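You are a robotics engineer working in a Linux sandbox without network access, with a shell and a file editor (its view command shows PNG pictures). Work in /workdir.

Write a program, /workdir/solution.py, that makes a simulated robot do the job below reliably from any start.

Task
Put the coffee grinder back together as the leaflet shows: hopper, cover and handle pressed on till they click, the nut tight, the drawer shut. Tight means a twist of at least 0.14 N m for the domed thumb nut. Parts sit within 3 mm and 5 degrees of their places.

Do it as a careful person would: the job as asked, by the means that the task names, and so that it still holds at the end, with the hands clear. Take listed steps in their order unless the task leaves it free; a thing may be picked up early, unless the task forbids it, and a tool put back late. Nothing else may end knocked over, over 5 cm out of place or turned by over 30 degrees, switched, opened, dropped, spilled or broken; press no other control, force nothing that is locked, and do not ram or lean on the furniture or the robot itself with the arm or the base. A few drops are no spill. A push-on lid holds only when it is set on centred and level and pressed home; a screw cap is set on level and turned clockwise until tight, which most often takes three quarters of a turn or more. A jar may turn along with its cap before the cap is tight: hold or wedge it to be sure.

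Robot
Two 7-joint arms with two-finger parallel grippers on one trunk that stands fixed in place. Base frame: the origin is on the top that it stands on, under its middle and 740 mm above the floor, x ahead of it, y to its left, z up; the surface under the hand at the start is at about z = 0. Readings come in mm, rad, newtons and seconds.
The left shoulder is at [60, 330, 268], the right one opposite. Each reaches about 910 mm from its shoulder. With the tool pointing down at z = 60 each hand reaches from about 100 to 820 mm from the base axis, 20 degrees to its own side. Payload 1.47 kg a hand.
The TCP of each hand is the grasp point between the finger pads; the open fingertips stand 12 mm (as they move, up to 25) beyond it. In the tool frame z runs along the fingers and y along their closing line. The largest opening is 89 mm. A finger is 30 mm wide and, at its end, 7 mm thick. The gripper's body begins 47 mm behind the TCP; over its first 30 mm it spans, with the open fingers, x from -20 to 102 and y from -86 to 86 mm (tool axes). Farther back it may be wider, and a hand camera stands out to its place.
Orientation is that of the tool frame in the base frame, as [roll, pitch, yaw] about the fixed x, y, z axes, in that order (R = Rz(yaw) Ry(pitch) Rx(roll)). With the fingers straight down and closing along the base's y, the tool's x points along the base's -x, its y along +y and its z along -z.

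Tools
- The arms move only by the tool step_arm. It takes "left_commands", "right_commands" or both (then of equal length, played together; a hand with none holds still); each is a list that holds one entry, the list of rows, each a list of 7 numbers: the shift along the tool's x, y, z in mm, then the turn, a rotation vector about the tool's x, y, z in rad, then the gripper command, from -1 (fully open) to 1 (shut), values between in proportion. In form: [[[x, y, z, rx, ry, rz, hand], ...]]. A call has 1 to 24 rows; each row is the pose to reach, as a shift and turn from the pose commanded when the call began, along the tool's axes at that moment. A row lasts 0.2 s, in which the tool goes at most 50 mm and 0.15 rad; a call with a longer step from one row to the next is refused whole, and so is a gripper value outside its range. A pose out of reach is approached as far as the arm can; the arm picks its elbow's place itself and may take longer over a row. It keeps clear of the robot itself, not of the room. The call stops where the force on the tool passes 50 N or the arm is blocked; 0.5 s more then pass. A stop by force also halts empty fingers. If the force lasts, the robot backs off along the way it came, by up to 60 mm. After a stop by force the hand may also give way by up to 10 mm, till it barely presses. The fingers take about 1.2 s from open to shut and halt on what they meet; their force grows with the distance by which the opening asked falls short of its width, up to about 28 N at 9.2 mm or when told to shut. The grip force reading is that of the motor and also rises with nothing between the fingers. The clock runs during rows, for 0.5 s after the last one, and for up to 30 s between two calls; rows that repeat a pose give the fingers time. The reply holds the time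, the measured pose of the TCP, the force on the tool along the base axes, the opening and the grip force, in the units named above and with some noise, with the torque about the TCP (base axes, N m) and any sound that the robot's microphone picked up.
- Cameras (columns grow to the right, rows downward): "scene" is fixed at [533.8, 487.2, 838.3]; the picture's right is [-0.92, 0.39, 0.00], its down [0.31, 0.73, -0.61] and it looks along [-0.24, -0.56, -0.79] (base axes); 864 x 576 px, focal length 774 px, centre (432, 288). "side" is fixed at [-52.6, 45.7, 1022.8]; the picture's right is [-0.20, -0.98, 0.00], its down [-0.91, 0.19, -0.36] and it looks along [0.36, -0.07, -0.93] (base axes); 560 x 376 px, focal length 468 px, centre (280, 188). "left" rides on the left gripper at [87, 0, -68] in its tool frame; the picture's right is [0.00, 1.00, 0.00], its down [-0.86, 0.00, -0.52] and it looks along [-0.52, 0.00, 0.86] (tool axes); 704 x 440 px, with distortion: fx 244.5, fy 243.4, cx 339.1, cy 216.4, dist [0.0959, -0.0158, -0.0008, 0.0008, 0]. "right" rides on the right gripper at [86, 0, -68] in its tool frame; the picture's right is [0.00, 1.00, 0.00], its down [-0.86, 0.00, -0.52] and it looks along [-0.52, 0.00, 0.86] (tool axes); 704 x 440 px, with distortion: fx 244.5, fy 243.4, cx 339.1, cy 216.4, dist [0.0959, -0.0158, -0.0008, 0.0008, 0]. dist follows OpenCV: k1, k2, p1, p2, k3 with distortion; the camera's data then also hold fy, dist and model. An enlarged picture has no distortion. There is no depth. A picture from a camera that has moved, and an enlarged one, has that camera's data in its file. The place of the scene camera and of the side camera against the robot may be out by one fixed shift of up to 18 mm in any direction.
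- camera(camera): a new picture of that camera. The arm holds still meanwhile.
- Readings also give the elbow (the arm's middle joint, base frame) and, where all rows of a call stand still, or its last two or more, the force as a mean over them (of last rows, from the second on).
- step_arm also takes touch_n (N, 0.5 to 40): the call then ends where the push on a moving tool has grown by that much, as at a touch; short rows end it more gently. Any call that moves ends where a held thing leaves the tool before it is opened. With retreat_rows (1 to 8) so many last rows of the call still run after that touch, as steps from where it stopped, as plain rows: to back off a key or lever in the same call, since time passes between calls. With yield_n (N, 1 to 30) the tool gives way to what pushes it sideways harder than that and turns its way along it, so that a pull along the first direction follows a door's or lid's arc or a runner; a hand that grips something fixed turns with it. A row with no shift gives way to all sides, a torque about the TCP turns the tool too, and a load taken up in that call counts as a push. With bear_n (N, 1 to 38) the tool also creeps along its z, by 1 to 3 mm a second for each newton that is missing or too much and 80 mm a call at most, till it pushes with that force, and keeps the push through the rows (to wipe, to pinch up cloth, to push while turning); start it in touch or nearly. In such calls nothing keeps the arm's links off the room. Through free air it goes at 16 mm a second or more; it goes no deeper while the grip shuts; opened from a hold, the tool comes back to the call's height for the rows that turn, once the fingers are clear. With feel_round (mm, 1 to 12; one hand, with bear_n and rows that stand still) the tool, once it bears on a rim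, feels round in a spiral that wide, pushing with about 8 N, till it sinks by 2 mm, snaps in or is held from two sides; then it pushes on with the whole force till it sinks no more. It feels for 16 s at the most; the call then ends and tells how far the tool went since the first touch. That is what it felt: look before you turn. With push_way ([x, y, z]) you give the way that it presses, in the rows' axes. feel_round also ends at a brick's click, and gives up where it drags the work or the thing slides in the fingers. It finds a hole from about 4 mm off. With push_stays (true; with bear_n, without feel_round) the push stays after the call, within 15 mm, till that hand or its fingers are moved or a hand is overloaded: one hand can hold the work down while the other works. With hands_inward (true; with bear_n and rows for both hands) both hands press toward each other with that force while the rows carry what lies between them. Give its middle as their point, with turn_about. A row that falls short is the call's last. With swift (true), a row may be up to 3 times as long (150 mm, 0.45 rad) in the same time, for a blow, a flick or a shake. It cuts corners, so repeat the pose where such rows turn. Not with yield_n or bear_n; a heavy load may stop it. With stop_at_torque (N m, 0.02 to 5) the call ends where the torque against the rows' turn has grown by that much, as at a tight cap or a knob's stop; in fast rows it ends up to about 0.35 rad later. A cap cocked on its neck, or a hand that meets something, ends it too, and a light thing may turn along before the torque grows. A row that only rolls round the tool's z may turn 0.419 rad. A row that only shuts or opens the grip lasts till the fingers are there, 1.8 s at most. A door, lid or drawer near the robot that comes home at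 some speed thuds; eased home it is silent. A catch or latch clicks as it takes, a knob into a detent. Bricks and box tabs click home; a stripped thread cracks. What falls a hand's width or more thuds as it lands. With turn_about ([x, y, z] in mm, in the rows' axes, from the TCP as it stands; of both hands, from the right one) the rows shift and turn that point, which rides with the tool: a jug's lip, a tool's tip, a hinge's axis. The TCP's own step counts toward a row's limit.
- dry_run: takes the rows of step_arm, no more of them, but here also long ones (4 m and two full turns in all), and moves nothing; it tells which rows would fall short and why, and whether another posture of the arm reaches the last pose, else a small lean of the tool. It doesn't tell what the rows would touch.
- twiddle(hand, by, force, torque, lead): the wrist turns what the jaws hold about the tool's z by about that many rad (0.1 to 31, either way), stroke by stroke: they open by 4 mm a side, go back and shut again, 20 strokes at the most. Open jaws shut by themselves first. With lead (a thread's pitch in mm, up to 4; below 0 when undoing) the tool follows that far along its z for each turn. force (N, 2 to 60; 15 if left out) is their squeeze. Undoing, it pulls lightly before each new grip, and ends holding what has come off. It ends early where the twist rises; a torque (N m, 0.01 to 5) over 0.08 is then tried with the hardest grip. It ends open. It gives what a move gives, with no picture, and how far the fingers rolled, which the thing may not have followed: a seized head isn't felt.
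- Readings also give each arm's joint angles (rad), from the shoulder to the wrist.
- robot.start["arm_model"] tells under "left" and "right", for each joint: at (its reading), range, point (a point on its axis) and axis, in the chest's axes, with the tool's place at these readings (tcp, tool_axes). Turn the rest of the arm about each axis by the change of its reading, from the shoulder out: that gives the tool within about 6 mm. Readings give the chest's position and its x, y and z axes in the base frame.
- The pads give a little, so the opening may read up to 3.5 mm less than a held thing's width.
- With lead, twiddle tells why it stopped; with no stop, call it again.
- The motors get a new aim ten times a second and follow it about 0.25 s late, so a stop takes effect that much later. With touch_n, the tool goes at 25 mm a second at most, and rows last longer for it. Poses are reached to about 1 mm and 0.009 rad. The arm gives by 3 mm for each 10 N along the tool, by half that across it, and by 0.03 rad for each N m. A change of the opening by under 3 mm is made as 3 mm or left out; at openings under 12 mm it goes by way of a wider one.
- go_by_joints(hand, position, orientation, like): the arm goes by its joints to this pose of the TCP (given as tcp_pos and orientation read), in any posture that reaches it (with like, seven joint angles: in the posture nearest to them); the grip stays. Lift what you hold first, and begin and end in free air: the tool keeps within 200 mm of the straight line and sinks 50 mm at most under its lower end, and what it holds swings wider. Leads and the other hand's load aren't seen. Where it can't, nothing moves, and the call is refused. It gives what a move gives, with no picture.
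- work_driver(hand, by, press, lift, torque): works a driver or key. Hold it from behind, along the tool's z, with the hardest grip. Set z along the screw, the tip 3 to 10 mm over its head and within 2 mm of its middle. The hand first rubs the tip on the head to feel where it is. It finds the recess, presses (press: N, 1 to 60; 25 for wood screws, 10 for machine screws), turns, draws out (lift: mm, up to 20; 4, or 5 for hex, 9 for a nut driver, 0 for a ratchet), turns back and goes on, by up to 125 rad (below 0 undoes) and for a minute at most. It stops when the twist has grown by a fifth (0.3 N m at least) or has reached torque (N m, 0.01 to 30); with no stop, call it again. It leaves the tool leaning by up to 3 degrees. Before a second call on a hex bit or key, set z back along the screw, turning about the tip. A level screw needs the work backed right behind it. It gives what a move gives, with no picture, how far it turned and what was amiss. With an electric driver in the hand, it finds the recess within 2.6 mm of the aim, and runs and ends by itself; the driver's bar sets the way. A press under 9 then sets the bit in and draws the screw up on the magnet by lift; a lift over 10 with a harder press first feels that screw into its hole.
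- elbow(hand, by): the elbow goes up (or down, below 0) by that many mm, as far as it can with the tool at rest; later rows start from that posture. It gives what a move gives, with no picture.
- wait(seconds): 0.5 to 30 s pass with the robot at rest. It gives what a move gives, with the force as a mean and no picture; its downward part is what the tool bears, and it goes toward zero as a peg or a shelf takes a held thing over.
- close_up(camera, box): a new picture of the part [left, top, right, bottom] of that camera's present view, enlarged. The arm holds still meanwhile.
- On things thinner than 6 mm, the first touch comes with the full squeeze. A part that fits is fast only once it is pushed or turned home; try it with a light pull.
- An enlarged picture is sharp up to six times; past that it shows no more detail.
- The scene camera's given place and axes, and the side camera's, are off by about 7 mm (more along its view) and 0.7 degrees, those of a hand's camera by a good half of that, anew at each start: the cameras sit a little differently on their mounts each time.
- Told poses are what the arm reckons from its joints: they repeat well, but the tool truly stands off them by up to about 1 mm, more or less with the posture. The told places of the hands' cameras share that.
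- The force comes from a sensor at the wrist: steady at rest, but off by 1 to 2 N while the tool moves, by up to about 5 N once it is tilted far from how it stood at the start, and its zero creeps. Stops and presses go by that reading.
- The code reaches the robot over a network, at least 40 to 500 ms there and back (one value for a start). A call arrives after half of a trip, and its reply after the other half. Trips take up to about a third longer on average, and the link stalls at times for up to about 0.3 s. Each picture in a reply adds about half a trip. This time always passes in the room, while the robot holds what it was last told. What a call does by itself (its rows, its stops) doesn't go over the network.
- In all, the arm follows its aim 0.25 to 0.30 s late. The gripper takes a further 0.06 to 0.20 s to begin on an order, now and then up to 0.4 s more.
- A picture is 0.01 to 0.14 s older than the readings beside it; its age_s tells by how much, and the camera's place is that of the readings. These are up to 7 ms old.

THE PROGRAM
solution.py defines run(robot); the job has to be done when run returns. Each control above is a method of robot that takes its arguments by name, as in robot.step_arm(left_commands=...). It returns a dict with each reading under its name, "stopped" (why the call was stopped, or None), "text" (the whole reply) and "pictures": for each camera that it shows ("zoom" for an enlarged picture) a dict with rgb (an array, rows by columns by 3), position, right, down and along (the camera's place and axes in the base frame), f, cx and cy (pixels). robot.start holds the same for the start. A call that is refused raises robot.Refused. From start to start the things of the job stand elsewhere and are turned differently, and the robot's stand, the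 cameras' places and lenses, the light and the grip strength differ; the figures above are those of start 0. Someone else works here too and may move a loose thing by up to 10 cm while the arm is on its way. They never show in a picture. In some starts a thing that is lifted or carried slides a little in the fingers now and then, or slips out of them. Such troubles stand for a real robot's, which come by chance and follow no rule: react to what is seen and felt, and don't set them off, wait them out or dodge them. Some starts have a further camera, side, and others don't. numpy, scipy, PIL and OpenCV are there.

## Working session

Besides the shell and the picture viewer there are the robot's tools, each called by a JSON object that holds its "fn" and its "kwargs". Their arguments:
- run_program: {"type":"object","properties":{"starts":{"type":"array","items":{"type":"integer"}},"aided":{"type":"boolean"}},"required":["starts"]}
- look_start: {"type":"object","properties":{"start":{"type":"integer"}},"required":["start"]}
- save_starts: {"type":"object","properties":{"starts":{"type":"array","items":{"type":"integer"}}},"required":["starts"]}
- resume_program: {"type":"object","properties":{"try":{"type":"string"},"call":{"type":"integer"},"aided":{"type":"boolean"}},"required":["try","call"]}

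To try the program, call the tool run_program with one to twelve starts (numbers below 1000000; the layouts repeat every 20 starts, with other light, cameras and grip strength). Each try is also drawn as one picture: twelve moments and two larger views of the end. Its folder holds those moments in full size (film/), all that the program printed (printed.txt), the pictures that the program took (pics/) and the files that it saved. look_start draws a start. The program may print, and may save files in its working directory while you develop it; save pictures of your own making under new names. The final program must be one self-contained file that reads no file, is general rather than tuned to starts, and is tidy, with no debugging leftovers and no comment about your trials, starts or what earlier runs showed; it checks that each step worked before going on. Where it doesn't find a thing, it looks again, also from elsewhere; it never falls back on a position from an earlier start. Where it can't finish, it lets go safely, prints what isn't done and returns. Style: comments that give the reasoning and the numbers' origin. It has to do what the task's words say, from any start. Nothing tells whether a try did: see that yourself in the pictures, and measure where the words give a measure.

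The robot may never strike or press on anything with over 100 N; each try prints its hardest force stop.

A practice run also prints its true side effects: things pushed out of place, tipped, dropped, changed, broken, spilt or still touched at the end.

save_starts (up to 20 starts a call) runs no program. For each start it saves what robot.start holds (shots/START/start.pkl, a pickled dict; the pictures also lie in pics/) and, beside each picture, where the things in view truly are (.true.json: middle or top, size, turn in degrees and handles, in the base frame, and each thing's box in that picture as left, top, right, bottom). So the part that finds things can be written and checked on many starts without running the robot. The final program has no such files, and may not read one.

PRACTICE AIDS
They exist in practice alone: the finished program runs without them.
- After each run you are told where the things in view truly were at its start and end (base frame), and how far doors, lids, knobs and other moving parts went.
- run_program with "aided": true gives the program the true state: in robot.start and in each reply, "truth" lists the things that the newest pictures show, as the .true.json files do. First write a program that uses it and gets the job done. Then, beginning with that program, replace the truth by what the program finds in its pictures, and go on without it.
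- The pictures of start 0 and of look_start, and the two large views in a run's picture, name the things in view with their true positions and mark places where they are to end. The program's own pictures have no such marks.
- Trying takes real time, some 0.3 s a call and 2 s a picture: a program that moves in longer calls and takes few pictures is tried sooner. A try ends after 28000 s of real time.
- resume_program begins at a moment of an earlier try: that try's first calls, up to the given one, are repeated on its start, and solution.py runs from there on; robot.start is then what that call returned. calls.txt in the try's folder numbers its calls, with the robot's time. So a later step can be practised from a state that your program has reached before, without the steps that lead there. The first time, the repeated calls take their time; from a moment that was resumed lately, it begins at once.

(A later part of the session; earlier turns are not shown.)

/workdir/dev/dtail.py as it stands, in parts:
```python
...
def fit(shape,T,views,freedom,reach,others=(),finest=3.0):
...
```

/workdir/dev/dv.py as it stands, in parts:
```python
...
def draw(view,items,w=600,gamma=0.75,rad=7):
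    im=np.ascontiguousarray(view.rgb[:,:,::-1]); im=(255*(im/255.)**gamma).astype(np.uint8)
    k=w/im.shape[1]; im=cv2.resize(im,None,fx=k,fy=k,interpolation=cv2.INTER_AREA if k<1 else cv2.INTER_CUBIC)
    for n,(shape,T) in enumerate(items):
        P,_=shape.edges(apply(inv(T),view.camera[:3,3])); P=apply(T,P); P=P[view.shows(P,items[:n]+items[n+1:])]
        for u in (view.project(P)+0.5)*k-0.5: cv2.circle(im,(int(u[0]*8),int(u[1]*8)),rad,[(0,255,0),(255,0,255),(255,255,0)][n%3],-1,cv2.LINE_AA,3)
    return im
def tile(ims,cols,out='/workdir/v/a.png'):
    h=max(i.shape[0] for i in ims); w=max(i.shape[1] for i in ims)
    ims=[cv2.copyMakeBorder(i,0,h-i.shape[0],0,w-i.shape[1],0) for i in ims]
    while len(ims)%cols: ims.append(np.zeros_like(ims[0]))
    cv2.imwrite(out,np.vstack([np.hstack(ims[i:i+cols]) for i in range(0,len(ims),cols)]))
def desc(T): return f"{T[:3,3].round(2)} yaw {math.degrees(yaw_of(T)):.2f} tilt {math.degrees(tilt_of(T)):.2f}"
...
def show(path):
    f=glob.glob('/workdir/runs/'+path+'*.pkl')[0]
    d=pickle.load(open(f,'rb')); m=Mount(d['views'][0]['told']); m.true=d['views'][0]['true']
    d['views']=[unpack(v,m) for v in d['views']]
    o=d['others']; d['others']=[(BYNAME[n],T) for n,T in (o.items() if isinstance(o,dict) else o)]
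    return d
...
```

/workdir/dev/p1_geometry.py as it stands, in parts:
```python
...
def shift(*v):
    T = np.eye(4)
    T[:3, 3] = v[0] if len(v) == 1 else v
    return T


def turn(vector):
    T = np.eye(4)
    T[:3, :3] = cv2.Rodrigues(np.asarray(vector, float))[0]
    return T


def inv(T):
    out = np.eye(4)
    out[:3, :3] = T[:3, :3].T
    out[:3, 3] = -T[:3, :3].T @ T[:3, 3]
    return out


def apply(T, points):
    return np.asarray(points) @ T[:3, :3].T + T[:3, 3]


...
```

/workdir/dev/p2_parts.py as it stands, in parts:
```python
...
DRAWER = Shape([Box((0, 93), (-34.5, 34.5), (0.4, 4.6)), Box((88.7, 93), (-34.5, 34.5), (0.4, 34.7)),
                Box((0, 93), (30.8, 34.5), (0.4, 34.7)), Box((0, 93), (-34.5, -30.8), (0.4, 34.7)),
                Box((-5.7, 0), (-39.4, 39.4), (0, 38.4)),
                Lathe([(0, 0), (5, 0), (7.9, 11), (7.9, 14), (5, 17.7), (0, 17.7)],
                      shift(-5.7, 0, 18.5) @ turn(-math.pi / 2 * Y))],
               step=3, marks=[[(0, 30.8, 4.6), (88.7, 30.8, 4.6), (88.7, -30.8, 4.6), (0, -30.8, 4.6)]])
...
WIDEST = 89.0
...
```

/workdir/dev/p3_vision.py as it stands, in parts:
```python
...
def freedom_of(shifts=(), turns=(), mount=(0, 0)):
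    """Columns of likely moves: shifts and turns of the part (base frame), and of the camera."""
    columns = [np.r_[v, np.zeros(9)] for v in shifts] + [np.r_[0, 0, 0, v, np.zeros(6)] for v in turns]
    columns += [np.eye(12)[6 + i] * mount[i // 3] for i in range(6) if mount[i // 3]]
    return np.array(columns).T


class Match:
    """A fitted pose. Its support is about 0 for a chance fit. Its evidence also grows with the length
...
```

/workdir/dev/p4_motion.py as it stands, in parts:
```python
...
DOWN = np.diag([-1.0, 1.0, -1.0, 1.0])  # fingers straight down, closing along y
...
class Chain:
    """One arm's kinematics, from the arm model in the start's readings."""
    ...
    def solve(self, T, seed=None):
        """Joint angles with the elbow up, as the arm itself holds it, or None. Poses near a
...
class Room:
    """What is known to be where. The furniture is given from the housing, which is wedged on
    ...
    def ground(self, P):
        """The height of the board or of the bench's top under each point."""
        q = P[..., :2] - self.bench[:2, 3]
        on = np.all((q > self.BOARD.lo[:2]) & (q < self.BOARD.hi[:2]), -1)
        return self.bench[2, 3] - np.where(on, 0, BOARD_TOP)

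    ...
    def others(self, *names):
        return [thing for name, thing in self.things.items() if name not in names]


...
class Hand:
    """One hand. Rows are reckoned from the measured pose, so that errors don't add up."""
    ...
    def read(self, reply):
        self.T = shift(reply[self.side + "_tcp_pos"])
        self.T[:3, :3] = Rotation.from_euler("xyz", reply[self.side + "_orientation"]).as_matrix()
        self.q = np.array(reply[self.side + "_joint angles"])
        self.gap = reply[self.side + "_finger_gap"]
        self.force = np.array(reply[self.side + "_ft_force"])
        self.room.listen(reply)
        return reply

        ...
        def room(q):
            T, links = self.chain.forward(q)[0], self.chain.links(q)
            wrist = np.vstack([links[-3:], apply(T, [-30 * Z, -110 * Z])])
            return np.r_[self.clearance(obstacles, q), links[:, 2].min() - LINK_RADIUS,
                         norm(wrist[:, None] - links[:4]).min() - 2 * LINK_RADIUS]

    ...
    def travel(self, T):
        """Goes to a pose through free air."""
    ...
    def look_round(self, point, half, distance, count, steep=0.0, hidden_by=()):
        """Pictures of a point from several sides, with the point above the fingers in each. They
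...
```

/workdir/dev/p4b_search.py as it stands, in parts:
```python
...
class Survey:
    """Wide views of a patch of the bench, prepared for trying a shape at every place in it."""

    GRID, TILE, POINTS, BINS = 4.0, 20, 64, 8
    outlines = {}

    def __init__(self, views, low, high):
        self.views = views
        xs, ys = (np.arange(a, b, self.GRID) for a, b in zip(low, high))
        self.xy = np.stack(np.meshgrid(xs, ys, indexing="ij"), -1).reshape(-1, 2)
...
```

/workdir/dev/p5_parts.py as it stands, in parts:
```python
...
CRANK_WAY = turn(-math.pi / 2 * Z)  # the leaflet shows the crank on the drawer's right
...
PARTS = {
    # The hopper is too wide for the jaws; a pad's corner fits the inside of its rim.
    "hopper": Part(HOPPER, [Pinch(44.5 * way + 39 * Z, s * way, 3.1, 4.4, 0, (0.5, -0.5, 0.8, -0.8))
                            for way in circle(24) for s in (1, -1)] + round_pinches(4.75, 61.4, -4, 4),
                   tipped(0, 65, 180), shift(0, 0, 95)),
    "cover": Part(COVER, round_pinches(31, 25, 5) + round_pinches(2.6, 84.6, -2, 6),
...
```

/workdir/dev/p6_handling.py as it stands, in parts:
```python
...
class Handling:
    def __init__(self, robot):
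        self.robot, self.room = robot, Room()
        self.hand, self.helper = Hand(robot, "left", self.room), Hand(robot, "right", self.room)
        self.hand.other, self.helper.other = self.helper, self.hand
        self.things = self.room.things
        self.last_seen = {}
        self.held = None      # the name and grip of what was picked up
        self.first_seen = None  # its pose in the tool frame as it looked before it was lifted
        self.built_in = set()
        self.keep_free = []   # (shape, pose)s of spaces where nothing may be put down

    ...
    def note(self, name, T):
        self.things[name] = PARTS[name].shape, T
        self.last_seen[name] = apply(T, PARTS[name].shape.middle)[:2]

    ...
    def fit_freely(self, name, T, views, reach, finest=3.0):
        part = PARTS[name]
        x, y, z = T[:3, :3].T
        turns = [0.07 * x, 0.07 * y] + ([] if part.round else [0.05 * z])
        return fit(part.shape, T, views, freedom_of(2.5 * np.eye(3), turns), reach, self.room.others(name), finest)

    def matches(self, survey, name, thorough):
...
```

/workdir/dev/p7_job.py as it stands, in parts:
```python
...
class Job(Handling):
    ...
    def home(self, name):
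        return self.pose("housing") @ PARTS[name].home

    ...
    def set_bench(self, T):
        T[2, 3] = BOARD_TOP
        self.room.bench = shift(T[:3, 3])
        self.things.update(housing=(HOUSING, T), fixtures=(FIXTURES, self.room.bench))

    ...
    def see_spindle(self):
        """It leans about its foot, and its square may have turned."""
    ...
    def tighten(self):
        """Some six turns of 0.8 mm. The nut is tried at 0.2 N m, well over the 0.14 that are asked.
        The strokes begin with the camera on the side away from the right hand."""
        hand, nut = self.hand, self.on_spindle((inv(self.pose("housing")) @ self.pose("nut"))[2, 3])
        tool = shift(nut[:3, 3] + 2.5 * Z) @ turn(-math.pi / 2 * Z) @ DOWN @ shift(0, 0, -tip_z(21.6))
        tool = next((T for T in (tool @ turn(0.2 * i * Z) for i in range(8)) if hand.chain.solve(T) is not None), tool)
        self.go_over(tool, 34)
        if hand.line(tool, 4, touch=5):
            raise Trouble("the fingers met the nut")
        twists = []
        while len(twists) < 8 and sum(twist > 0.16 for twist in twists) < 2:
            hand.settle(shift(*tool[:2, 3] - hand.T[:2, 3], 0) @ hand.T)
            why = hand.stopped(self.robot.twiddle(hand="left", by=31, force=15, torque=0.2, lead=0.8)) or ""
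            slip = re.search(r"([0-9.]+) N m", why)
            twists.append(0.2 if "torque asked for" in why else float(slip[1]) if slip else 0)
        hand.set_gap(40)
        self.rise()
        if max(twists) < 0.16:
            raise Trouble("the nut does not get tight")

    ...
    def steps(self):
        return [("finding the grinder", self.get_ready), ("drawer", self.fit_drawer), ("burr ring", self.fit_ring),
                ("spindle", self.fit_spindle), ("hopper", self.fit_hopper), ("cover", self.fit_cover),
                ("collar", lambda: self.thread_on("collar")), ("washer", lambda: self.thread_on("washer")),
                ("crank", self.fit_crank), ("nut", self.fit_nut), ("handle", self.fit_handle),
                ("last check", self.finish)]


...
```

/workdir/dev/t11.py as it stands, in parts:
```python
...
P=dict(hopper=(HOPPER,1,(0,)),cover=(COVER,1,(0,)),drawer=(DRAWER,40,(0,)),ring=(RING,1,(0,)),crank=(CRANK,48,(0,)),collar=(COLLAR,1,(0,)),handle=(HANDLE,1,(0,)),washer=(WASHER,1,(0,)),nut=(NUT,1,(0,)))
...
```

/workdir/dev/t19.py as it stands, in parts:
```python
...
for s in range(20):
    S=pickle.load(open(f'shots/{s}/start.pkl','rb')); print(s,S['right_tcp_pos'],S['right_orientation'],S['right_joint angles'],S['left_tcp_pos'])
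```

```bash
cd /workdir; cat dev/dtail.py dev/dv.py
```

```text
# ---- dev only
import pickle, time, os, sys, traceback
np.set_printoptions(suppress=True,precision=2,linewidth=200)
def desc(T): return f"{T[:3,3].round(1)} y{math.degrees(yaw_of(T)):.1f} t{math.degrees(tilt_of(T)):.1f}"
BYNAME={n:p.shape for n,p in PARTS.items()}; BYNAME.update(fixtures=FIXTURES,housing=HOUSING,runway=Job.RUNWAY)
NAME={id(s):n for n,s in BYNAME.items()}
TRUE={'grounds drawer':'drawer','burr ring':'ring','burr spindle':'spindle','knurled collar':'collar','fibre washer':'washer','grinder crank':'crank','bean hopper':'hopper','hopper cover':'cover','domed thumb nut':'nut','crank handle':'handle','grinder housing':'housing'}
def packed(v): return dict(scale=v.scale,jpg=cv2.imencode('.jpg',v.rgb,[1,97])[1],focal=v.focal,centre=v.centre,tool=v.tool,gap=2*(v.fingers[0].lo[1]+2),told=v.mount.told,true=v.mount.true)
def draw(view,items,w=520,gamma=0.75):
    im=np.ascontiguousarray(view.rgb[:,:,::-1]); im=(255*(im/255.)**gamma).astype(np.uint8)
    k=w/im.shape[1]; im=cv2.resize(im,None,fx=k,fy=k,interpolation=cv2.INTER_AREA)
    for n,(shape,T) in enumerate(items):
        P,_=shape.edges(apply(inv(T),view.camera[:3,3])); P=apply(T,P); P=P[view.shows(P)]
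        for u in (view.project(P)+0.5)*k-0.5: cv2.circle(im,(int(u[0]*8),int(u[1]*8)),7,[(0,255,0),(255,0,255),(255,255,0)][n%3],-1,cv2.LINE_AA,3)
    return im
G=dict(n=0,t=0,truth={},t0=time.time(),job=None,views=[],show=0)
def log(*a): print(f"[{G['n']} {G['t']:.0f}s]",*a,flush=True)
class Proxy:
    def __init__(s,robot,start): s._r=robot; s.start=start; s.Refused=robot.Refused
    def __getattr__(s,k):
        f=getattr(s._r,k)
        def g(**kw):
            try: r=f(**kw)
            except s.Refused as e: log('REFUSED',k,str(e)[:200]); raise
            G['n']+=1; G['t']=r.get('time',G['t'])
            for t in r.get('truth') or []:
                if t['name'] in TRUE: G['truth'][TRUE[t['name']]]=(G['n'],t)
            if r.get('heard'): log('HEARD',r['heard'])
            if r.get('stopped') and 'as much as was asked' not in r['stopped']: log('STOP',k,r['stopped'][:160])
            if k=='twiddle': log('twiddle',r.get('fingers rolled'),r.get('strokes'),r['left_tcp_pos'],r['left_ft_force'],r['left_torque'],r['left_finger_gap'],r['left_joint angles'][6],'R',r['right_ft_force'],'')
            if k=='twiddle': peek(s)
            return r
        return g
def peek(robot):
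    if 'truth' in robot.start or G['truth']:
        robot.camera(camera='scene'); log('  peek',' | '.join(n+' '+tr(n)[5:] for n in('housing','hopper','cover','spindle','crank','nut','handle')))
def tr(name):
    if name in G['truth'] and G['truth'][name][0]>G['n']-12:
        t=G['truth'][name][1]; return f"TRUE {t['centre']} y{t.get('yaw')} t{t.get('tilt',0)}"
    return ''
_fit=fit
def fit(shape,T,views,freedom,reach,others=(),finest=3.0):
    M=_fit(shape,T,views,freedom,reach,others,finest); T2,s=M.pose,M.support; who=sys._getframe(1).f_code.co_name
    if who=='fit_freely': who=sys._getframe(2).f_code.co_name
    if who not in('matches','<genexpr>'):
        n=NAME[id(shape)]; d=apply(T2,shape.middle)-apply(T,shape.middle)
        log(' fit',who,n,f'{s:.2f} e{M.evidence:.0f}',apply(T2,shape.middle).round(1),f'y{math.degrees(yaw_of(T2)):.1f} t{math.degrees(tilt_of(T2)):.1f}','moved',d.round(1),f'{math.degrees(norm(rotvec(inv(T)@T2))):.1f}deg',tr(n))
        if views and (who!='calibrate' or reach==14) and who!='levelled':
            G['show']+=1; cv2.imwrite(f"show_{G['n']:04d}_{G['show']:03d}_{n}.jpg",np.hstack([draw(v,[(shape,T2)]) for v in views[:3]]))
            pickle.dump(dict(views=[packed(v) for v in views],name=n,T=T,T2=T2,freedom=freedom,reach=reach,others=[(NAME[id(s)],P) for s,P in others],bench=G['job'].room.bench),open(f"show_{G['n']:04d}_{G['show']:03d}_{n}.pkl",'wb'))
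    return M
def hook(cls,name,before=None,after=None):
    f=getattr(cls,name)
    def g(self,*a,**k):
        if before: before(self,*a,**k)
        r=f(self,*a,**k)
        if after: after(self,r,*a,**k)
        return r
    setattr(cls,name,g)
hook(Handling,'matches',after=lambda s,r,sv,n,th: log(' matches',n,th,' '.join(f'({m.support:.2f} e{m.evidence:.0f} {apply(m.pose,PARTS[n].shape.middle).round()} t{math.degrees(tilt_of(m.pose)):.0f})' for m in r[:3])))
hook(Handling,'survey',after=lambda s,r,c: pickle.dump(dict(views=[packed(v) for v in r.views],centres=c,others={n:P for n,(_,P) in s.things.items()},bench=s.room.bench),open(f"survey_{G['n']:04d}.pkl",'wb')))
hook(Handling,'pick',before=lambda s,n,g: log('pick',n,f'lean {g.lean:.2f} cost {g.cost:.1f} gap {g.gap:.0f} w {g.width}',g.pose[:3,3]),after=lambda s,r,n,g: log(' gap',s.hand.gap))
hook(Handling,'put_down',before=lambda s,g: log('put_down',desc(g)))
hook(Handling,'check_load',after=lambda s,r: log(' load',desc(s.held[1].pose@s.hand.load[1]),s.hand.gap,tr(s.held[0])))
hook(Handling,'feed',after=lambda s,r,a,b,*x,**k: log(' fed',s.held[0],((s.hand.T@s.hand.load[1])[:3,3]-b[:3,3]).round(1)))
hook(Hand,'random_route',after=lambda s,r,*a: log(' random route',s.side,r and len(r)))
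hook(Hand,'resting_force',after=lambda s,r: log('  force',s.T[:3,3].round(1),r))
hook(Hand,'line',after=lambda s,r,*a,**k: k.get('rest')==2 and log('  push',s.T[:3,3].round(1),s.force))
hook(Job,'calibrate',after=lambda s,r: log('mount',desc(inv(s.hand.mount.told)@s.hand.mount.true)))
hook(Job,'see_spindle',after=lambda s,r: log('spindle tip',s.spindle_tip()-s.on_axis(205.3),desc(s.pose('spindle')),tr('spindle')))
hook(Job,'free_crank',after=lambda s,r: peek(s.robot))
hook(Job,'press',after=lambda s,r,*a,**k: peek(s.robot))
hook(Job,'pinch_handle',after=lambda s,r,*a: peek(s.robot))
hook(Hand,'set_gap',after=lambda s,r,g,give_way=None: give_way and log('  pinch',g,s.gap,s.T[:3,3].round(1),s.T[:3,1],s.force,s.robot.wait(seconds=0.5)['left_grip_force']))
def save(job,tag):
    job.robot.wait(seconds=0.5); h=job.hand
    pickle.dump(dict(start=job.robot.start,call=G['n'],things={n:(NAME[id(s)],T) for n,(s,T) in job.things.items()},bench=job.room.bench,true=h.mount.true,asked=(h.asked_gap,job.helper.asked_gap),
        extra={k:v for k,v in job.__dict__.items() if k in('last_seen','handle_clicked','built_in')},clicks=job.room.clicks),open(f'ck_{tag}.pkl','wb'))
    log('CHECKPOINT',tag,f"real {time.time()-G['t0']:.0f} cpu {time.process_time():.0f}")
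def restore(robot,path):
    d=pickle.load(open('/workdir/runs/'+path,'rb')); G['n']=d['call']
    job=Job(Proxy(robot,d['start'])); h=job.hand; h.read(robot.start); job.helper.read(robot.start)
    job.things.update({n:(BYNAME[s],T) for n,(s,T) in d['things'].items()}); job.room.bench=d['bench']
    h.mount.true=d['true']; h.asked_gap,job.helper.asked_gap=d['asked']; job.__dict__.update(d['extra']); job.room.clicks=d.get('clicks',len(d['extra'].get('clicked',())))
    return job
def run(robot):
    job=G['job']=restore(robot,RESUME) if RESUME else Job(Proxy(robot,robot.start))
    first=int(RESUME.split('ck_')[1][:-4])+1 if RESUME else 0
    for i,(name,step) in enumerate(job.steps()):
        if first<=i<=LAST:
            log('=====',name)
            if not job.attempt(step): log('NOT DONE',name); return
            save(job,i)
    log('FINISHED')
"""dev helpers"""
import pickle,sys,time,glob,json,os
for _f in sorted(glob.glob('/workdir/dev/p[1-7]*.py')): exec(open(_f).read())
np.set_printoptions(suppress=True,precision=2,linewidth=200)
BYNAME={n:p.shape for n,p in PARTS.items()}; BYNAME.update(fixtures=FIXTURES,housing=HOUSING,runway=Job.RUNWAY)
def draw(view,items,w=600,gamma=0.75,rad=7):
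    im=np.ascontiguousarray(view.rgb[:,:,::-1]); im=(255*(im/255.)**gamma).astype(np.uint8)
    k=w/im.shape[1]; im=cv2.resize(im,None,fx=k,fy=k,interpolation=cv2.INTER_AREA if k<1 else cv2.INTER_CUBIC)
    for n,(shape,T) in enumerate(items):
        P,_=shape.edges(apply(inv(T),view.camera[:3,3])); P=apply(T,P); P=P[view.shows(P,items[:n]+items[n+1:])]
        for u in (view.project(P)+0.5)*k-0.5: cv2.circle(im,(int(u[0]*8),int(u[1]*8)),rad,[(0,255,0),(255,0,255),(255,255,0)][n%3],-1,cv2.LINE_AA,3)
    return im
def tile(ims,cols,out='/workdir/v/a.png'):
    h=max(i.shape[0] for i in ims); w=max(i.shape[1] for i in ims)
    ims=[cv2.copyMakeBorder(i,0,h-i.shape[0],0,w-i.shape[1],0) for i in ims]
    while len(ims)%cols: ims.append(np.zeros_like(ims[0]))
    cv2.imwrite(out,np.vstack([np.hstack(ims[i:i+cols]) for i in range(0,len(ims),cols)]))
def desc(T): return f"{T[:3,3].round(2)} yaw {math.degrees(yaw_of(T)):.2f} tilt {math.degrees(tilt_of(T)):.2f}"
def unpack(d,m):
    v=View.__new__(View); v.rgb=d['rgb'] if 'rgb' in d else cv2.imdecode(d['jpg'],1); v.mount=m; v.focal=d['focal']; v.centre=d['centre']; v.size=np.array(v.rgb.shape[1::-1]); v.tool=d['tool']; v.slopes={}; v.scale=d.get('scale',1.5)
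    v.fingers=[Box(*zip(b.lo-2,b.hi+2)) for b in fingers(min(d['gap'],89))+PALM[:1]]; return v
def show(path):
    f=glob.glob('/workdir/runs/'+path+'*.pkl')[0]
    d=pickle.load(open(f,'rb')); m=Mount(d['views'][0]['told']); m.true=d['views'][0]['true']
    d['views']=[unpack(v,m) for v in d['views']]
    o=d['others']; d['others']=[(BYNAME[n],T) for n,T in (o.items() if isinstance(o,dict) else o)]
    return d
def jobfrom(path):
    d=pickle.load(open('/workdir/runs/'+path,'rb'))
    class R: start=d['start']; Refused=KeyError
    job=Job(R); job.things.update({n:(BYNAME[s],T) for n,(s,T) in d['things'].items()}); job.room.bench=d['bench']; job.hand.mount.true=d['true']
    if job.helper.T[1,3]>-480: job.helper.T=Job.PARK; job.helper.q=job.helper.chain.solve(Job.PARK)
    return job
```

```bash
cd /workdir; grep -n "drawer" runs/040_start29/printed.txt | cut -c1-260; echo; grep -n "drawer" runs/040_start30/printed.txt | cut -c1-260; ls runs/040_start29 | head -80
```

```text
10:[69 100s]  matches drawer False (0.33 e96 [ 211. -353.   26.] t7) (0.25 e57 [ 223. -366.   24.] t6) (0.14 e17 [ 354. -377.   23.] t7)
17:[70 100s] --- closer drawer [ 211. -353.   26.] TRUE [212.0, -352.0, 28.0] y-136.0 t8
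20:[80 152s]  fit look_closely drawer 0.34 e294 [ 211.1 -352.    26.7] y-45.8 t7.3 moved [0.3 0.5 0.7] 0.2deg TRUE [212.0, -352.0, 28.0] y-136.0 t8
21:[80 152s]  matches drawer True (0.39 e119 [ 211. -352.   27.] t7) (0.36 e97 [ 209. -354.   17.] t172) (0.31 e78 [ 223. -368.   14.] t172)
22:[80 152s]  fit look_closely drawer 0.33 e289 [ 211.  -351.9   26.9] y-45.7 t7.2 moved [-0.1  0.1 -0. ] 0.1deg TRUE [212.0, -352.0, 28.0] y-136.0 t8
23:[80 152s]  fit look_closely drawer 0.38 e305 [ 209.3 -354.2   16.3] y-45.9 t171.8 moved [-0.1 -0.  -0.2] 0.1deg TRUE [212.0, -352.0, 28.0] y-136.0 t8
72:BAD drawer [ -2.7  -2.2 -11.7] 164

9:[62 109s]  matches drawer False (0.34 e84 [ 278. -309.   26.] t7) (0.23 e57 [ 265. -299.   27.] t7) (0.11 e4 [ 475. -328.   24.] t7)
18:[70 151s] --- closer drawer [ 278. -309.   26.] TRUE [279.0, -308.0, 27.0] y50.0 t8
19:[78 167s]  fit look_closely drawer 0.34 e303 [ 278.8 -309.3   26.8] y140.2 t7.2 moved [ 1.1 -0.3  0.7] 0.9deg TRUE [279.0, -308.0, 27.0] y50.0 t8
20:[78 167s]  matches drawer True (0.39 e124 [ 279. -309.   27.] t7) (0.28 e73 [ 265. -298.   29.] t8) (0.29 e70 [ 279. -309.   25.] t174)
21:[78 167s]  fit look_closely drawer 0.34 e308 [ 278.8 -309.2   26.8] y140.2 t7.2 moved [-0. -0.  0.] 0.1deg TRUE [279.0, -308.0, 27.0] y50.0 t8
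22:[78 167s]  fit look_closely drawer 0.24 e177 [ 265.  -297.5   29. ] y-40.2 t8.0 moved [-0.1  0.  -0.1] 0.1deg TRUE [279.0, -308.0, 27.0] y50.0 t8
calls.txt
ck_0.pkl
film
film.png
pics
printed.txt
show_0008_001_housing.jpg
show_0008_001_housing.pkl
show_0022_002_housing.jpg
show_0022_002_housing.pkl
show_0080_003_drawer.jpg
show_0080_003_drawer.pkl
show_0080_004_drawer.jpg
show_0080_004_drawer.pkl
show_0080_005_drawer.jpg
show_0080_005_drawer.pkl
show_0086_006_crank.jpg
show_0086_006_crank.pkl
show_0086_007_crank.jpg
show_0086_007_crank.pkl
show_0086_008_crank.jpg
show_0086_008_crank.pkl
solution.py
survey_0069.pkl
```

```bash
cd /workdir; cat > dev/t20.py <<'E'
exec(open('/workdir/dev/dv.py').read())
a=show('040_start29/show_0080_004'); b=show('040_start29/show_0080_005')
tile([draw(v,[(DRAWER,a['T2'])],w=560,rad=9) for v in a['views']]+[draw(v,[(DRAWER,b['T2'])],w=560,rad=9) for v in a['views']],3)
print(a['bench'][:3,3])
E
python3 dev/t20.py
```

```text
[ 369.8  -105.25   10.  ]
```

View /workdir/v/a.png

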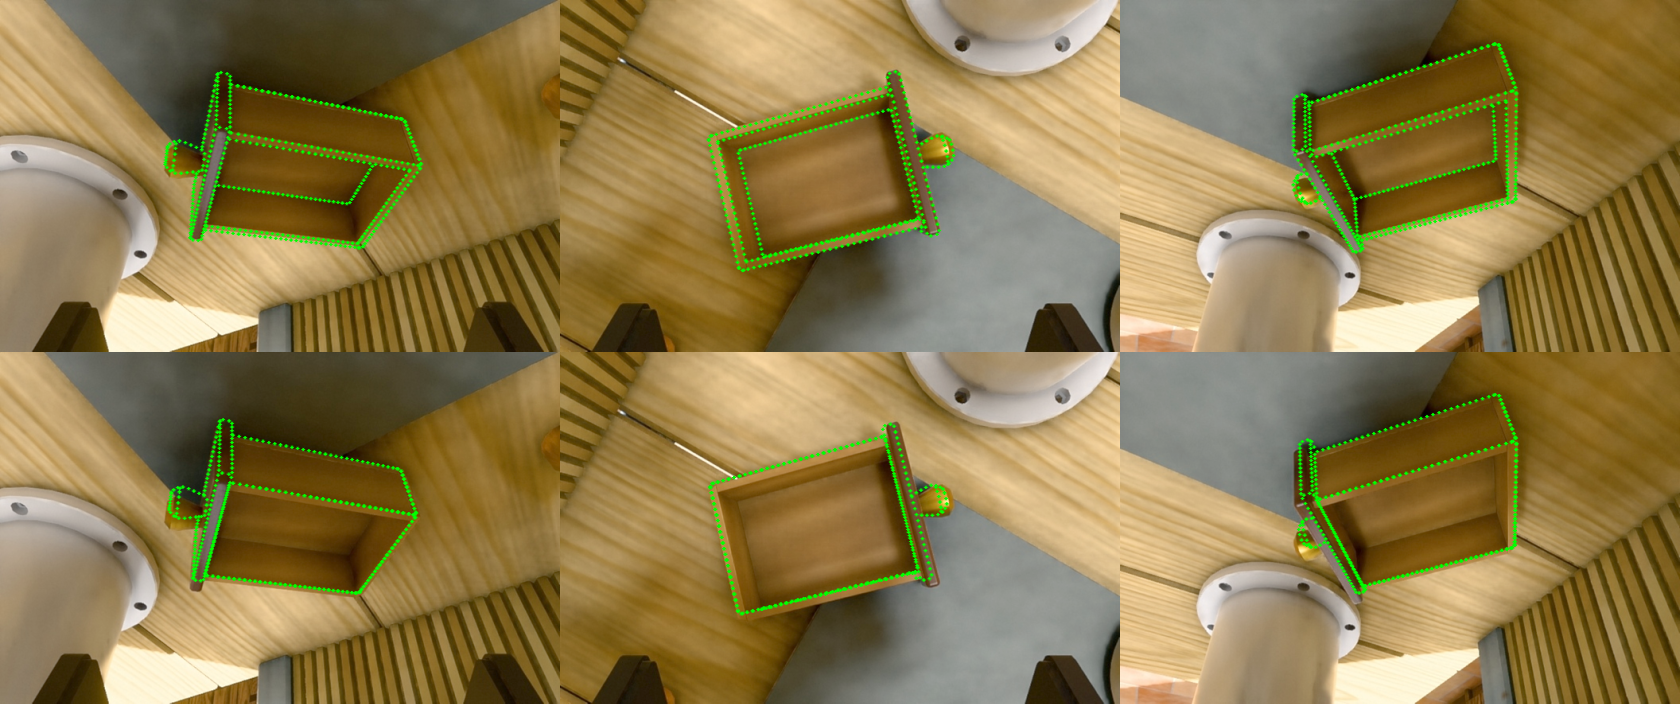

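```bash
cd /workdir; python3 - <<'E'
import re
p='dev/p6_handling.py'; s=open(p).read()
old="""        return fit(part.shape, T, views, freedom_of(2.5 * np.eye(3), turns), reach, self.room.others(name), finest)
"""
new="""        match = fit(part.shape, T, views, freedom_of(2.5 * np.eye(3), turns), reach, self.room.others(name), finest)
        # A pose that is sunk into the ground by more than a fit's error is an unlikely one.
        points = apply(match.pose, part.shape.cloud)
        sunk = np.percentile(self.room.ground(points) - points[:, 2], 99)
        match.evidence /= 1 + (max(sunk - 2, 0) / 5) ** 2
        return match
"""
assert old in s; s=s.replace(old,new); open(p,'w').write(s)
E
ls shots | tr '\n' ' '; ls shots/3; ls shots/3/pics; python3 -c "
import json,glob
for f in glob.glob('/workdir/shots/3/pics/*scene*.true.json'):
    d=json.load(open(f)); print(type(d)); 
    for t in (d if isinstance(d,list) else d['things']): print(str(t)[:250])
"; ls runs/*/ck_0.pkl; cat runs/040_start29/printed.txt | cut -c1-200 | tail -60
```

```text
0 1 10 11 12 13 14 15 16 17 18 19 2 3 4 5 6 7 8 9 pics
start.pkl
000_left.json
000_left.png
000_left.true.json
000_right.json
000_right.png
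000_right.true.json
000_scene.json
000_scene.png
000_scene.true.json
000_side.json
000_side.png
000_side.true.json
<class 'dict'>
{'name': 'grounds drawer', 'centre': [241.0, -196.0, 29.0], 'size': [80.0, 117.0, 38.0], 'yaw': -175.0, 'tilt': 0, 'foot_top_z': [10.0, 48.0], 'box': [501, 272, 562, 335]}
{'name': 'burr ring', 'centre': [326.0, 165.0, 26.0], 'size': [52.0, 52.0, 32.0], 'yaw': 12.0, 'tilt': 0, 'foot_top_z': [10.0, 42.0], 'box': [364, 447, 413, 499]}
{'name': 'burr spindle', 'centre': [475.0, -180.0, 86.0], 'size': [28.0, 28.0, 152.0], 'yaw': -90.0, 'tilt': 0, 'foot_top_z': [10.0, 162.0], 'box': [369, 201, 379, 265]}
{'name': 'knurled collar', 'centre': [475.0, -250.0, 20.0], 'size': [30.0, 30.0, 8.0], 'yaw': -90.0, 'tilt': 0, 'foot_top_z': [16.0, 25.0], 'box': [382, 256, 401, 268]}
{'name': 'fibre washer', 'centre': [415.0, -250.0, 20.0], 'size': [22.0, 22.0, 4.0], 'yaw': -90.0, 'tilt': 0, 'foot_top_z': [18.0, 22.0], 'box': [421, 265, 435, 274]}
{'name': 'grinder crank', 'centre': [393.0, -208.0, 27.0], 'size': [94.0, 20.0, 24.0], 'yaw': -38.0, 'tilt': 13, 'foot_top_z': [9.0, 44.0], 'box': [417, 265, 458, 304]}
{'name': 'bean hopper', 'centre': [233.0, 74.0, 32.0], 'size': [92.0, 92.0, 43.0], 'yaw': 90.0, 'tilt': 0, 'foot_top_z': [10.0, 53.0], 'box': [453, 391, 536, 466]}
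{'name': 'hopper cover', 'centre': [276.0, -43.0, 29.0], 'size': [92.0, 92.0, 37.0], 'yaw': -88.0, 'tilt': 0, 'foot_top_z': [10.0, 47.0], 'box': [446, 347, 518, 395]}
{'name': 'domed thumb nut', 'centre': [426.0, -339.0, 10.0], 'size': [22.0, 22.0, 19.0], 'yaw': 94.0, 'tilt': 0, 'foot_top_z': [0.0, 19.0], 'box': [431, 241, 445, 255]}
{'name': 'crank handle', 'centre': [360.0, 230.0, 17.0], 'size': [29.0, 29.0, 34.0], 'yaw': -49.0, 'tilt': 0, 'foot_top_z': [0.0, 34.0], 'box': [321, 502, 350, 538]}
{'name': 'grinder housing', 'centre': [420.0, -55.0, 58.0], 'size': [124.0, 124.0, 95.0], 'yaw': -90.0, 'tilt': 0, 'foot_top_z': [10.0, 105.0], 'box': [316, 260, 437, 386]}
{'name': 'coffee grinder work board', 'centre': [365.0, -55.0, 21.0], 'size': [470.0, 300.0, 41.0], 'yaw': -90.0, 'tilt': 0, 'foot_top_z': [0.0, 41.0], 'box': [228, 253, 546, 527]}
{'name': 'coffee grinder leaflet', 'centre': [630.0, -220.0, 133.0], 'size': [420.0, 193.0, 265.0], 'yaw': -90.0, 'tilt': 0, 'foot_top_z': [0.0, 265.0], 'box': [153, 83, 396, 358]}
runs/034_start0/ck_0.pkl
runs/038_start2/ck_0.pkl
runs/040_start21/ck_0.pkl
runs/040_start27/ck_0.pkl
runs/040_start29/ck_0.pkl
runs/040_start30/ck_0.pkl
runs/040_start31/ck_0.pkl
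runs/040_start36/ck_0.pkl
[69 100s]  matches washer False (0.45 e41 [ 365. -300.   19.] t2) (0.12 e3 [ 351. -395.   -1.] t8) (0.07 e-3 [480. 114.   5.] t4)
[69 100s]  matches nut False (0.38 e30 [ 352. -395.    7.] t1) (0.09 e-1 [478. 107.  14.] t8) (0.08 e-3 [ 322. -301.   20.] t4)
[70 100s] --- closer drawer [ 211. -353.   26.] TRUE [212.0, -352.0, 28.0] y-136.0 t8
[70 100s] REFUSED go_by_joints it found no way there; nothing moved
[73 133s] REFUSED go_by_joints it found no way there; nothing moved
[80 152s]  fit look_closely drawer 0.34 e294 [ 211.1 -352.    26.7] y-45.8 t7.3 moved [0.3 0.5 0.7] 0.2deg TRUE [212.0, -352.0, 28.0] y-136.0 t8
[80 152s]  matches drawer True (0.39 e119 [ 211. -352.   27.] t7) (0.36 e97 [ 209. -354.   17.] t172) (0.31 e78 [ 223. -368.   14.] t172)
[80 152s]  fit look_closely drawer 0.33 e289 [ 211.  -351.9   26.9] y-45.7 t7.2 moved [-0.1  0.1 -0. ] 0.1deg TRUE [212.0, -352.0, 28.0] y-136.0 t8
[80 152s]  fit look_closely drawer 0.38 e305 [ 209.3 -354.2   16.3] y-45.9 t171.8 moved [-0.1 -0.  -0.2] 0.1deg TRUE [212.0, -352.0, 28.0] y-136.0 t8
[80 152s] --- closer crank [ 311. -240.   22.] TRUE [312.0, -240.0, 22.0] y178.0 t0
[86 162s]  fit look_closely crank 0.43 e282 [ 311.8 -240.5   21.4] y177.5 t0.4 moved [ 0.5 -0.  -0.4] 0.3deg TRUE [312.0, -240.0, 22.0] y178.0 t0
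[86 162s]  matches crank True (0.45 e101 [ 312. -240.   21.] t1) (0.31 e56 [ 312. -241.   12.] t179) (0.18 e25 [ 312. -247.   24.] t54)
[86 162s]  fit look_closely crank 0.44 e279 [ 311.8 -240.5   21.5] y177.5 t0.7 moved [ 0.  -0.1  0.1] 0.8deg TRUE [312.0, -240.0, 22.0] y178.0 t0
[86 162s]  fit look_closely crank 0.31 e164 [ 311.7 -240.4   11.7] y178.0 t179.5 moved [ 0.1  0.2 -0.2] 0.4deg TRUE [312.0, -240.0, 22.0] y178.0 t0
[86 162s]  fit levelled crank 0.41 e267 [ 311.8 -240.5   22. ] y177.6 t0.0 moved [0.1 0.  0. ] 0.0deg TRUE [312.0, -240.0, 22.0] y178.0 t0
[87 165s] CHECKPOINT 0 real 835 cpu 45









































BAD drawer [ -2.7  -2.2 -11.7] 164
BAD nut [-0.3 -1.3 -3.3] 1
                                                                                                                                                                                                        
```

```bash
cd /workdir; cat > dev/mock.py <<'E'
"""planning test with a perfect robot: mock.py layout..."""
exec(open('/workdir/dev/dv.py').read())
import traceback
TRUE={'grounds drawer':'drawer','burr ring':'ring','burr spindle':'spindle','knurled collar':'collar','fibre washer':'washer','grinder crank':'crank','bean hopper':'hopper','hopper cover':'cover','domed thumb nut':'nut','crank handle':'handle','grinder housing':'housing'}
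CK={0:'034_start0',2:'038_start2',1:'040_start21',7:'040_start27',10:'040_start30',11:'040_start31',16:'040_start36'}
def truth(n):
    out={}
    for f in glob.glob(f'/workdir/shots/{n}/pics/*.true.json'):
        for t in json.load(open(f))['things']:
            if t['name'] in TRUE: out[TRUE[t['name']]]=t
    H=shift(*out['housing']['centre'][:2],10); P={'housing':H}
    for k,t in out.items():
        if k=='housing': continue
        sh=PARTS[k].shape; c=np.array(t['centre']); yaw=math.radians(t['yaw']+(90 if k=='drawer' else 0)); tl=math.radians(t.get('tilt',0))
        q=c[:2]-H[:2,3]; b=np.r_[q-Room.BOARD.hi[:2],Room.BOARD.lo[:2]-q]; way=(X,Y,-X,-Y)[b.argmax()]
        if k=='crank': tl=0
        P[k]=shift(c)@turn(tl*np.cross(Z,way))@turn(yaw*Z)@shift(-sh.middle)
        if tl==0:
            for g in (0,10,16,18):
                if abs(P[k][2,3]-g)<1.1: P[k][2,3]=g
    if n in CK:
        d=pickle.load(open('/workdir/runs/'+CK[n]+'/ck_0.pkl','rb'))
        for k in ('crank','ring','hopper','drawer','cover'):
            if k in d['things'] and (k not in out or out[k].get('tilt',0)>3): P[k]=d['things'][k][1]
    return P
class Robot:
    class Refused(Exception): pass
    def __init__(s,start):
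        s.start=start; s.n=0; s.width=0; s.heard=None; s.len=0
        s.ch={h:Chain(start,h) for h in('left','right')}; s.q={h:np.array(start[h+'_joint angles']) for h in s.ch}
        s.T={h:shift(start[h+'_tcp_pos']) for h in s.ch}; s.gap={h:88.7 for h in s.ch}
        for h in s.ch: s.T[h][:3,:3]=Rotation.from_euler('xyz',start[h+'_orientation']).as_matrix()
    def reply(s,stopped=None):
        r=dict(stopped=stopped,heard=s.heard); s.heard=None; s.n+=1
        for h in s.ch: r.update({h+'_tcp_pos':s.T[h][:3,3].copy(),h+'_orientation':Rotation.from_matrix(s.T[h][:3,:3]).as_euler('xyz'),h+'_joint angles':s.q[h].copy(),h+'_finger_gap':s.gap[h],h+'_ft_force':[0,0,0]})
        return r
    def step_arm(s,left_commands=None,right_commands=None,touch_n=None,yield_n=None):
        h='left' if left_commands else 'right'; rows=(left_commands or right_commands)[0]; T0=s.T[h]; bad=0
        for r in rows:
            s.T[h]=T0@shift(r[:3])@turn(r[3:6]); q=s.ch[h].solve(s.T[h],s.q[h])
            if q is None: bad+=1
            else: s.q[h]=q
        if bad: print('   rows beyond my IK limits',h,bad,len(rows),sys._getframe(3).f_code.co_name,sys._getframe(4).f_code.co_name,s.q[h])
        s.gap[h]=max((1-rows[-1][6])/2*WIDEST,s.width if h=='left' else 0)
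        if yield_n and s.gap[h]<40: s.heard='snap'
        return s.reply('touch' if touch_n==1.5 else None)
    def go_by_joints(s,hand,position,orientation,like):
        s.len+=np.abs(np.array(like)-s.q[hand]).max()
        s.q[hand]=np.array(like); s.T[hand]=shift(position); s.T[hand][:3,:3]=Rotation.from_euler('xyz',orientation).as_matrix(); return s.reply()
    def wait(s,seconds): return s.reply()
    def twiddle(s,**k): return s.reply('torque asked for')
class M(Job):
    def locate(s,name):
        T=s.truth[name]; sh=PARTS[name].shape; s.note(name,T)
        v=s.hand.look_round(apply(T,sh.middle),sh.radius+22,165+sh.radius,3,0.5,s.room.others(name))
        if len(v)<3: print('   only',len(v),'views of',name)
    def pick(s,name,grip):
        print(f'   pick {name} lean {grip.lean:.2f} cost {grip.cost:.1f} gap {grip.gap:.0f} w {grip.width}'); s.robot.width=grip.width; super().pick(name,grip)
    def check_load(s): pass
    def seen_in_hand(s,h): return Match(h,.4)
    def put_down(s,goal): s.goal=goal; print('   put down',desc(goal)); super().put_down(goal)
    def feed(s,start,end,*a,**k):
        s.hand.line(start@inv(s.hand.load[1])); s.hand.line(end@inv(s.hand.load[1])); s.goal=end
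    def release(s,built_in=False):
        s.truth[s.held[0]]=s.goal; s.robot.width=0; super().release(built_in)
    def shut_drawer(s): s.truth['drawer']=s.home('drawer'); super().shut_drawer()
    def press(s,name,gap,tools,step,clicks):
        s.robot.heard=None; s.pressing=True; super().press(name,gap,tools,step,clicks); s.pressing=False
    def tighten(s): super().tighten(); s.truth['nut']=s.home('nut')
    def enter_drawer(s):
        try: super().enter_drawer()
        except Trouble as e: raise
fit=lambda shape,T,views,*a,**k: Match(T,0.4,100)
Hand.look=lambda s,p,h: 1
_line=Hand.line
def line(s,T,step=30.0,rest=1,touch=None):
    if rest==2: s.robot.heard='snap'
    if touch==1.5: T=shift(6*Z)@T
    return _line(s,T,step,rest,touch)
Hand.line=line
_rr=Hand.random_route
def rr(s,*a):
    t=time.process_time(); r=_rr(s,*a); print('   random route',s.side,r and len(r),f'{time.process_time()-t:.0f}s',sys._getframe(2).f_code.co_name); return r
Hand.random_route=rr
for n in map(int,sys.argv[1:]):
    start=pickle.load(open(f'/workdir/shots/{n}/start.pkl','rb')); P=truth(n)
    print('=== layout',n,P['housing'][:2,3],'missing',set(PARTS)-set(P),'right',start['right_tcp_pos'],flush=True)
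    job=M(Robot(start)); job.truth=P; job.set_bench(P['housing'])
    P['spindle']=job.room.bench@shift(55,-125,0)@CRANK_WAY
    for k in PARTS:
        if k not in P: P[k]=job.room.bench@shift(-20,200-30*len(P),0)
        job.note(k,P[k])
    if job.helper.T[1,3]>-480:
        if job.helper.T[2,3]<500: job.helper.line(shift(280,-280,560)@DOWN,40)
        job.helper.travel(job.PARK)
    for name,step in job.steps()[1:]:
        t=time.process_time(); n0=job.robot.n
        try: step(); print(f' {name} ok cpu {time.process_time()-t:.0f} calls {job.robot.n-n0}',flush=True)
        except Exception as e:
            print(f' {name} FAILED {type(e).__name__} {e}',[f.name for f in traceback.extract_tb(e.__traceback__)][1:],flush=True)
            k={'burr ring':'ring'}.get(name,name); job.held=job.hand.load=None; job.robot.width=0; job.holding_crank=False
            if k in PARTS: P[k]=job.home(k); job.note(k,P[k])
            job.room.clicks={'hopper':1,'cover':2,'handle':3}.get(k,job.room.clicks)
E
mkdir -p mock; export OMP_NUM_THREADS=1 OPENBLAS_NUM_THREADS=1; (timeout 560 python3 dev/mock.py 2 > mock/2.txt 2>&1 &); timeout 560 python3 dev/mock.py 9 > mock/9.txt 2>&1; cat mock/9.txt mock/2.txt
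```

```text
=== layout 9 [ 370. -105.] missing set() right [186.8, -711.0, 267.5]
   pick cover lean 0.00 cost 0.8 gap 41 w 25
   put down [250.  55.  10.] yaw -120.00 tilt 0.00
 drawer FAILED Trouble there is no way to move the drawer to a free place ['fit_drawer', 'enter_drawer', 'enter_drawer', 'fetch', 'move_aside', 'free_goal']
   pick ring lean 0.40 cost 3.4 gap 68 w 52.2
 burr ring ok cpu 6 calls 25
   pick spindle lean 0.00 cost 0.5 gap 24 w 7.9
 spindle ok cpu 7 calls 23
   pick hopper lean 0.50 cost 3.1 gap 19 w 3.1
 hopper ok cpu 6 calls 46
   pick cover lean 0.00 cost 0.7 gap 41 w 25
 cover ok cpu 8 calls 46
   pick collar lean 0.20 cost 2.2 gap 46 w 29.7
 collar ok cpu 5 calls 27
   pick washer lean 0.00 cost 2.4 gap 38 w 22.1
 washer ok cpu 5 calls 28
   pick crank lean 0.00 cost 1.5 gap 36 w 20.2
 crank ok cpu 3 calls 30
   pick nut lean 0.40 cost 3.5 gap 38 w 21.6
   rows beyond my IK limits right 1 1 hold_crank fit_nut [ 0.94 -0.8  -1.51  1.68  2.33 -1.53 -0.51]
   rows beyond my IK limits right 2 2 hold_crank fit_nut [ 0.94 -0.8  -1.51  1.68  2.33 -1.53 -0.51]
 nut FAILED NoRoom there is no room for the hand ['fit_nut', 'hold_crank', 'travel']
   pick handle lean 0.00 cost 0.9 gap 45 w 29
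 handle FAILED Trouble the handle does not sit in its place ['fit_handle', 'confirm']
 last check ok cpu 0 calls 2
=== layout 2 [420. -55.] missing set() right [211.9, -581.1, 308.1]
   pick ring lean 0.00 cost 1.1 gap 68 w 52.2
   put down [180.  65.   0.] yaw -150.00 tilt 0.00
   pick drawer lean 0.00 cost 0.9 gap 85 w 69
 drawer ok cpu 15 calls 66
   pick ring lean 0.00 cost 1.4 gap 68 w 52.2
 burr ring ok cpu 6 calls 22
   pick spindle lean 0.00 cost 0.5 gap 24 w 7.9
 spindle ok cpu 6 calls 23
   pick hopper lean 0.50 cost 3.2 gap 19 w 3.1
 hopper ok cpu 5 calls 43
   pick cover lean 0.00 cost 0.6 gap 41 w 25
 cover ok cpu 8 calls 46
   pick collar lean 0.00 cost 1.3 gap 46 w 29.7
 collar ok cpu 4 calls 27
   pick washer lean 0.00 cost 2.4 gap 38 w 22.1
 washer ok cpu 5 calls 29
```

```bash
cd /workdir; python3 - <<'E'
p='dev/mock.py'; s=open(p).read()
s=s.replace("s.truth[s.held[0]]=s.goal; s.robot.width=0;","s.truth[s.held[0]]=s.home('crank') if built_in and s.held[0]=='crank' else s.goal; s.robot.width=0;")
s=s.replace("    def shut_drawer(s)","    def see_spindle(s): super().see_spindle(); s.note('spindle',s.home('spindle'))\n    def shut_drawer(s)")
open(p,'w').write(s)
E
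sleep 30; tail -12 mock/2.txt; cat > dev/mockall.sh <<'E'
#!/bin/bash
cd /workdir; export OMP_NUM_THREADS=1 OPENBLAS_NUM_THREADS=1
echo "$@" | tr ' ' '\n' | xargs -P2 -I{} sh -c 'python3 dev/mock.py {} > mock/{}.txt 2>&1'
for n in "$@"; do grep -v " ok cpu\|^   pick" mock/$n.txt | cut -c1-220; done
E
chmod +x dev/mockall.sh; dev/mockall.sh 0 1 3 4 5 6 7 8 10 11 12 13 14 15 16 17 18 19 2 > mock/all.txt 2>&1; cat mock/all.txt
```

```text
   put down [329.61  87.48  21.04] yaw 56.57 tilt 90.00
 crank FAILED Trouble there is no good grip on the crank ['fit_crank', 'lower_in', 'fetch']
   pick nut lean 0.40 cost 3.2 gap 38 w 21.6
   random route left 4 1s go_over
   random route left 3 1s lower_in
   rows beyond my IK limits right 1 1 hold_crank fit_nut [ 0.73 -1.49 -0.72  2.25 -0.89  2.13 -3.06]
   rows beyond my IK limits right 2 2 hold_crank fit_nut [ 0.73 -1.49 -0.72  2.25 -0.89  2.13 -3.06]
   random route right 8 8s hold_crank
 nut ok cpu 23 calls 70
   pick handle lean 0.00 cost 0.4 gap 45 w 29
 handle ok cpu 13 calls 46
 last check ok cpu 0 calls 2
Still running in the background as job /tmp/bash_jobs.1000/806def13ba0c (pid 7221).
```

```bash
cd /workdir; cat mock/2.txt | cut -c1-200; ls -la mock
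```

```text
=== layout 2 [420. -55.] missing set() right [211.9, -581.1, 308.1]
   pick ring lean 0.00 cost 1.1 gap 68 w 52.2
   put down [180.  65.   0.] yaw -150.00 tilt 0.00
   pick drawer lean 0.00 cost 0.9 gap 85 w 69
 drawer ok cpu 15 calls 66
   pick ring lean 0.00 cost 1.4 gap 68 w 52.2
 burr ring ok cpu 6 calls 22
   pick spindle lean 0.00 cost 0.5 gap 24 w 7.9
 spindle ok cpu 6 calls 23
   pick hopper lean 0.50 cost 3.2 gap 19 w 3.1
 hopper ok cpu 5 calls 43
   pick cover lean 0.00 cost 0.6 gap 41 w 25
 cover ok cpu 8 calls 46
   pick collar lean 0.00 cost 1.3 gap 46 w 29.7
 collar ok cpu 4 calls 27
   pick washer lean 0.00 cost 2.4 gap 38 w 22.1
 washer ok cpu 5 calls 29
   pick crank lean 1.57 cost 10.0 gap 15 w 7
   put down [329.61  87.48  21.04] yaw 56.57 tilt 90.00
   pick crank lean 1.60 cost 7.7 gap 36 w 20.2
   put down [329.61  87.48  21.04] yaw 56.57 tilt 90.00
   pick crank lean 1.60 cost 7.7 gap 36 w 20.2
   put down [329.61  87.48  21.04] yaw 56.57 tilt 90.00
   pick crank lean 1.60 cost 7.7 gap 36 w 20.2
   put down [329.61  87.48  21.04] yaw 56.57 tilt 90.00
 crank FAILED Trouble there is no good grip on the crank ['fit_crank', 'lower_in', 'fetch']
   pick nut lean 0.40 cost 3.2 gap 38 w 21.6
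   random route left 4 1s go_over
   random route left 3 1s lower_in
   rows beyond my IK limits right 1 1 hold_crank fit_nut [ 0.73 -1.49 -0.72  2.25 -0.89  2.13 -3.06]
   rows beyond my IK limits right 2 2 hold_crank fit_nut [ 0.73 -1.49 -0.72  2.25 -0.89  2.13 -3.06]
   random route right 8 8s hold_crank
 nut ok cpu 23 calls 70
   pick handle lean 0.00 cost 0.4 gap 45 w 29
 handle ok cpu 13 calls 46
 last check ok cpu 0 calls 2
total 72
drwxr-xr-x 2 agent agent 4096 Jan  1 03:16 .
drwxr-xr-x 9 agent agent 4096 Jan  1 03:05 ..
-rw-r--r-- 1 agent agent 1157 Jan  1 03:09 0.txt
-rw-r--r-- 1 agent agent 1247 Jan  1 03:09 1.txt
-rw-r--r-- 1 agent agent 1248 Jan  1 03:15 10.txt
-rw-r--r-- 1 agent agent 1059 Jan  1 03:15 11.txt
-rw-r--r-- 1 agent agent 1208 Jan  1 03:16 12.txt
-rw-r--r-- 1 agent agent 1566 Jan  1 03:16 13.txt
-rw-r--r-- 1 agent agent  688 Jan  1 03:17 14.txt
-rw-r--r-- 1 agent agent  313 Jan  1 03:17 15.txt
-rw-r--r-- 1 agent agent 1661 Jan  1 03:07 2.txt
-rw-r--r-- 1 agent agent 1051 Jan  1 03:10 3.txt
-rw-r--r-- 1 agent agent 1093 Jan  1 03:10 4.txt
-rw-r--r-- 1 agent agent 1066 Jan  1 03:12 5.txt
-rw-r--r-- 1 agent agent 1060 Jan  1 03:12 6.txt
-rw-r--r-- 1 agent agent 1113 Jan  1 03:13 7.txt
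-rw-r--r-- 1 agent agent 1184 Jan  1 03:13 8.txt
-rw-r--r-- 1 agent agent 1329 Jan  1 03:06 9.txt
-rw-r--r-- 1 agent agent    0 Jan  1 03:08 all.txt
```

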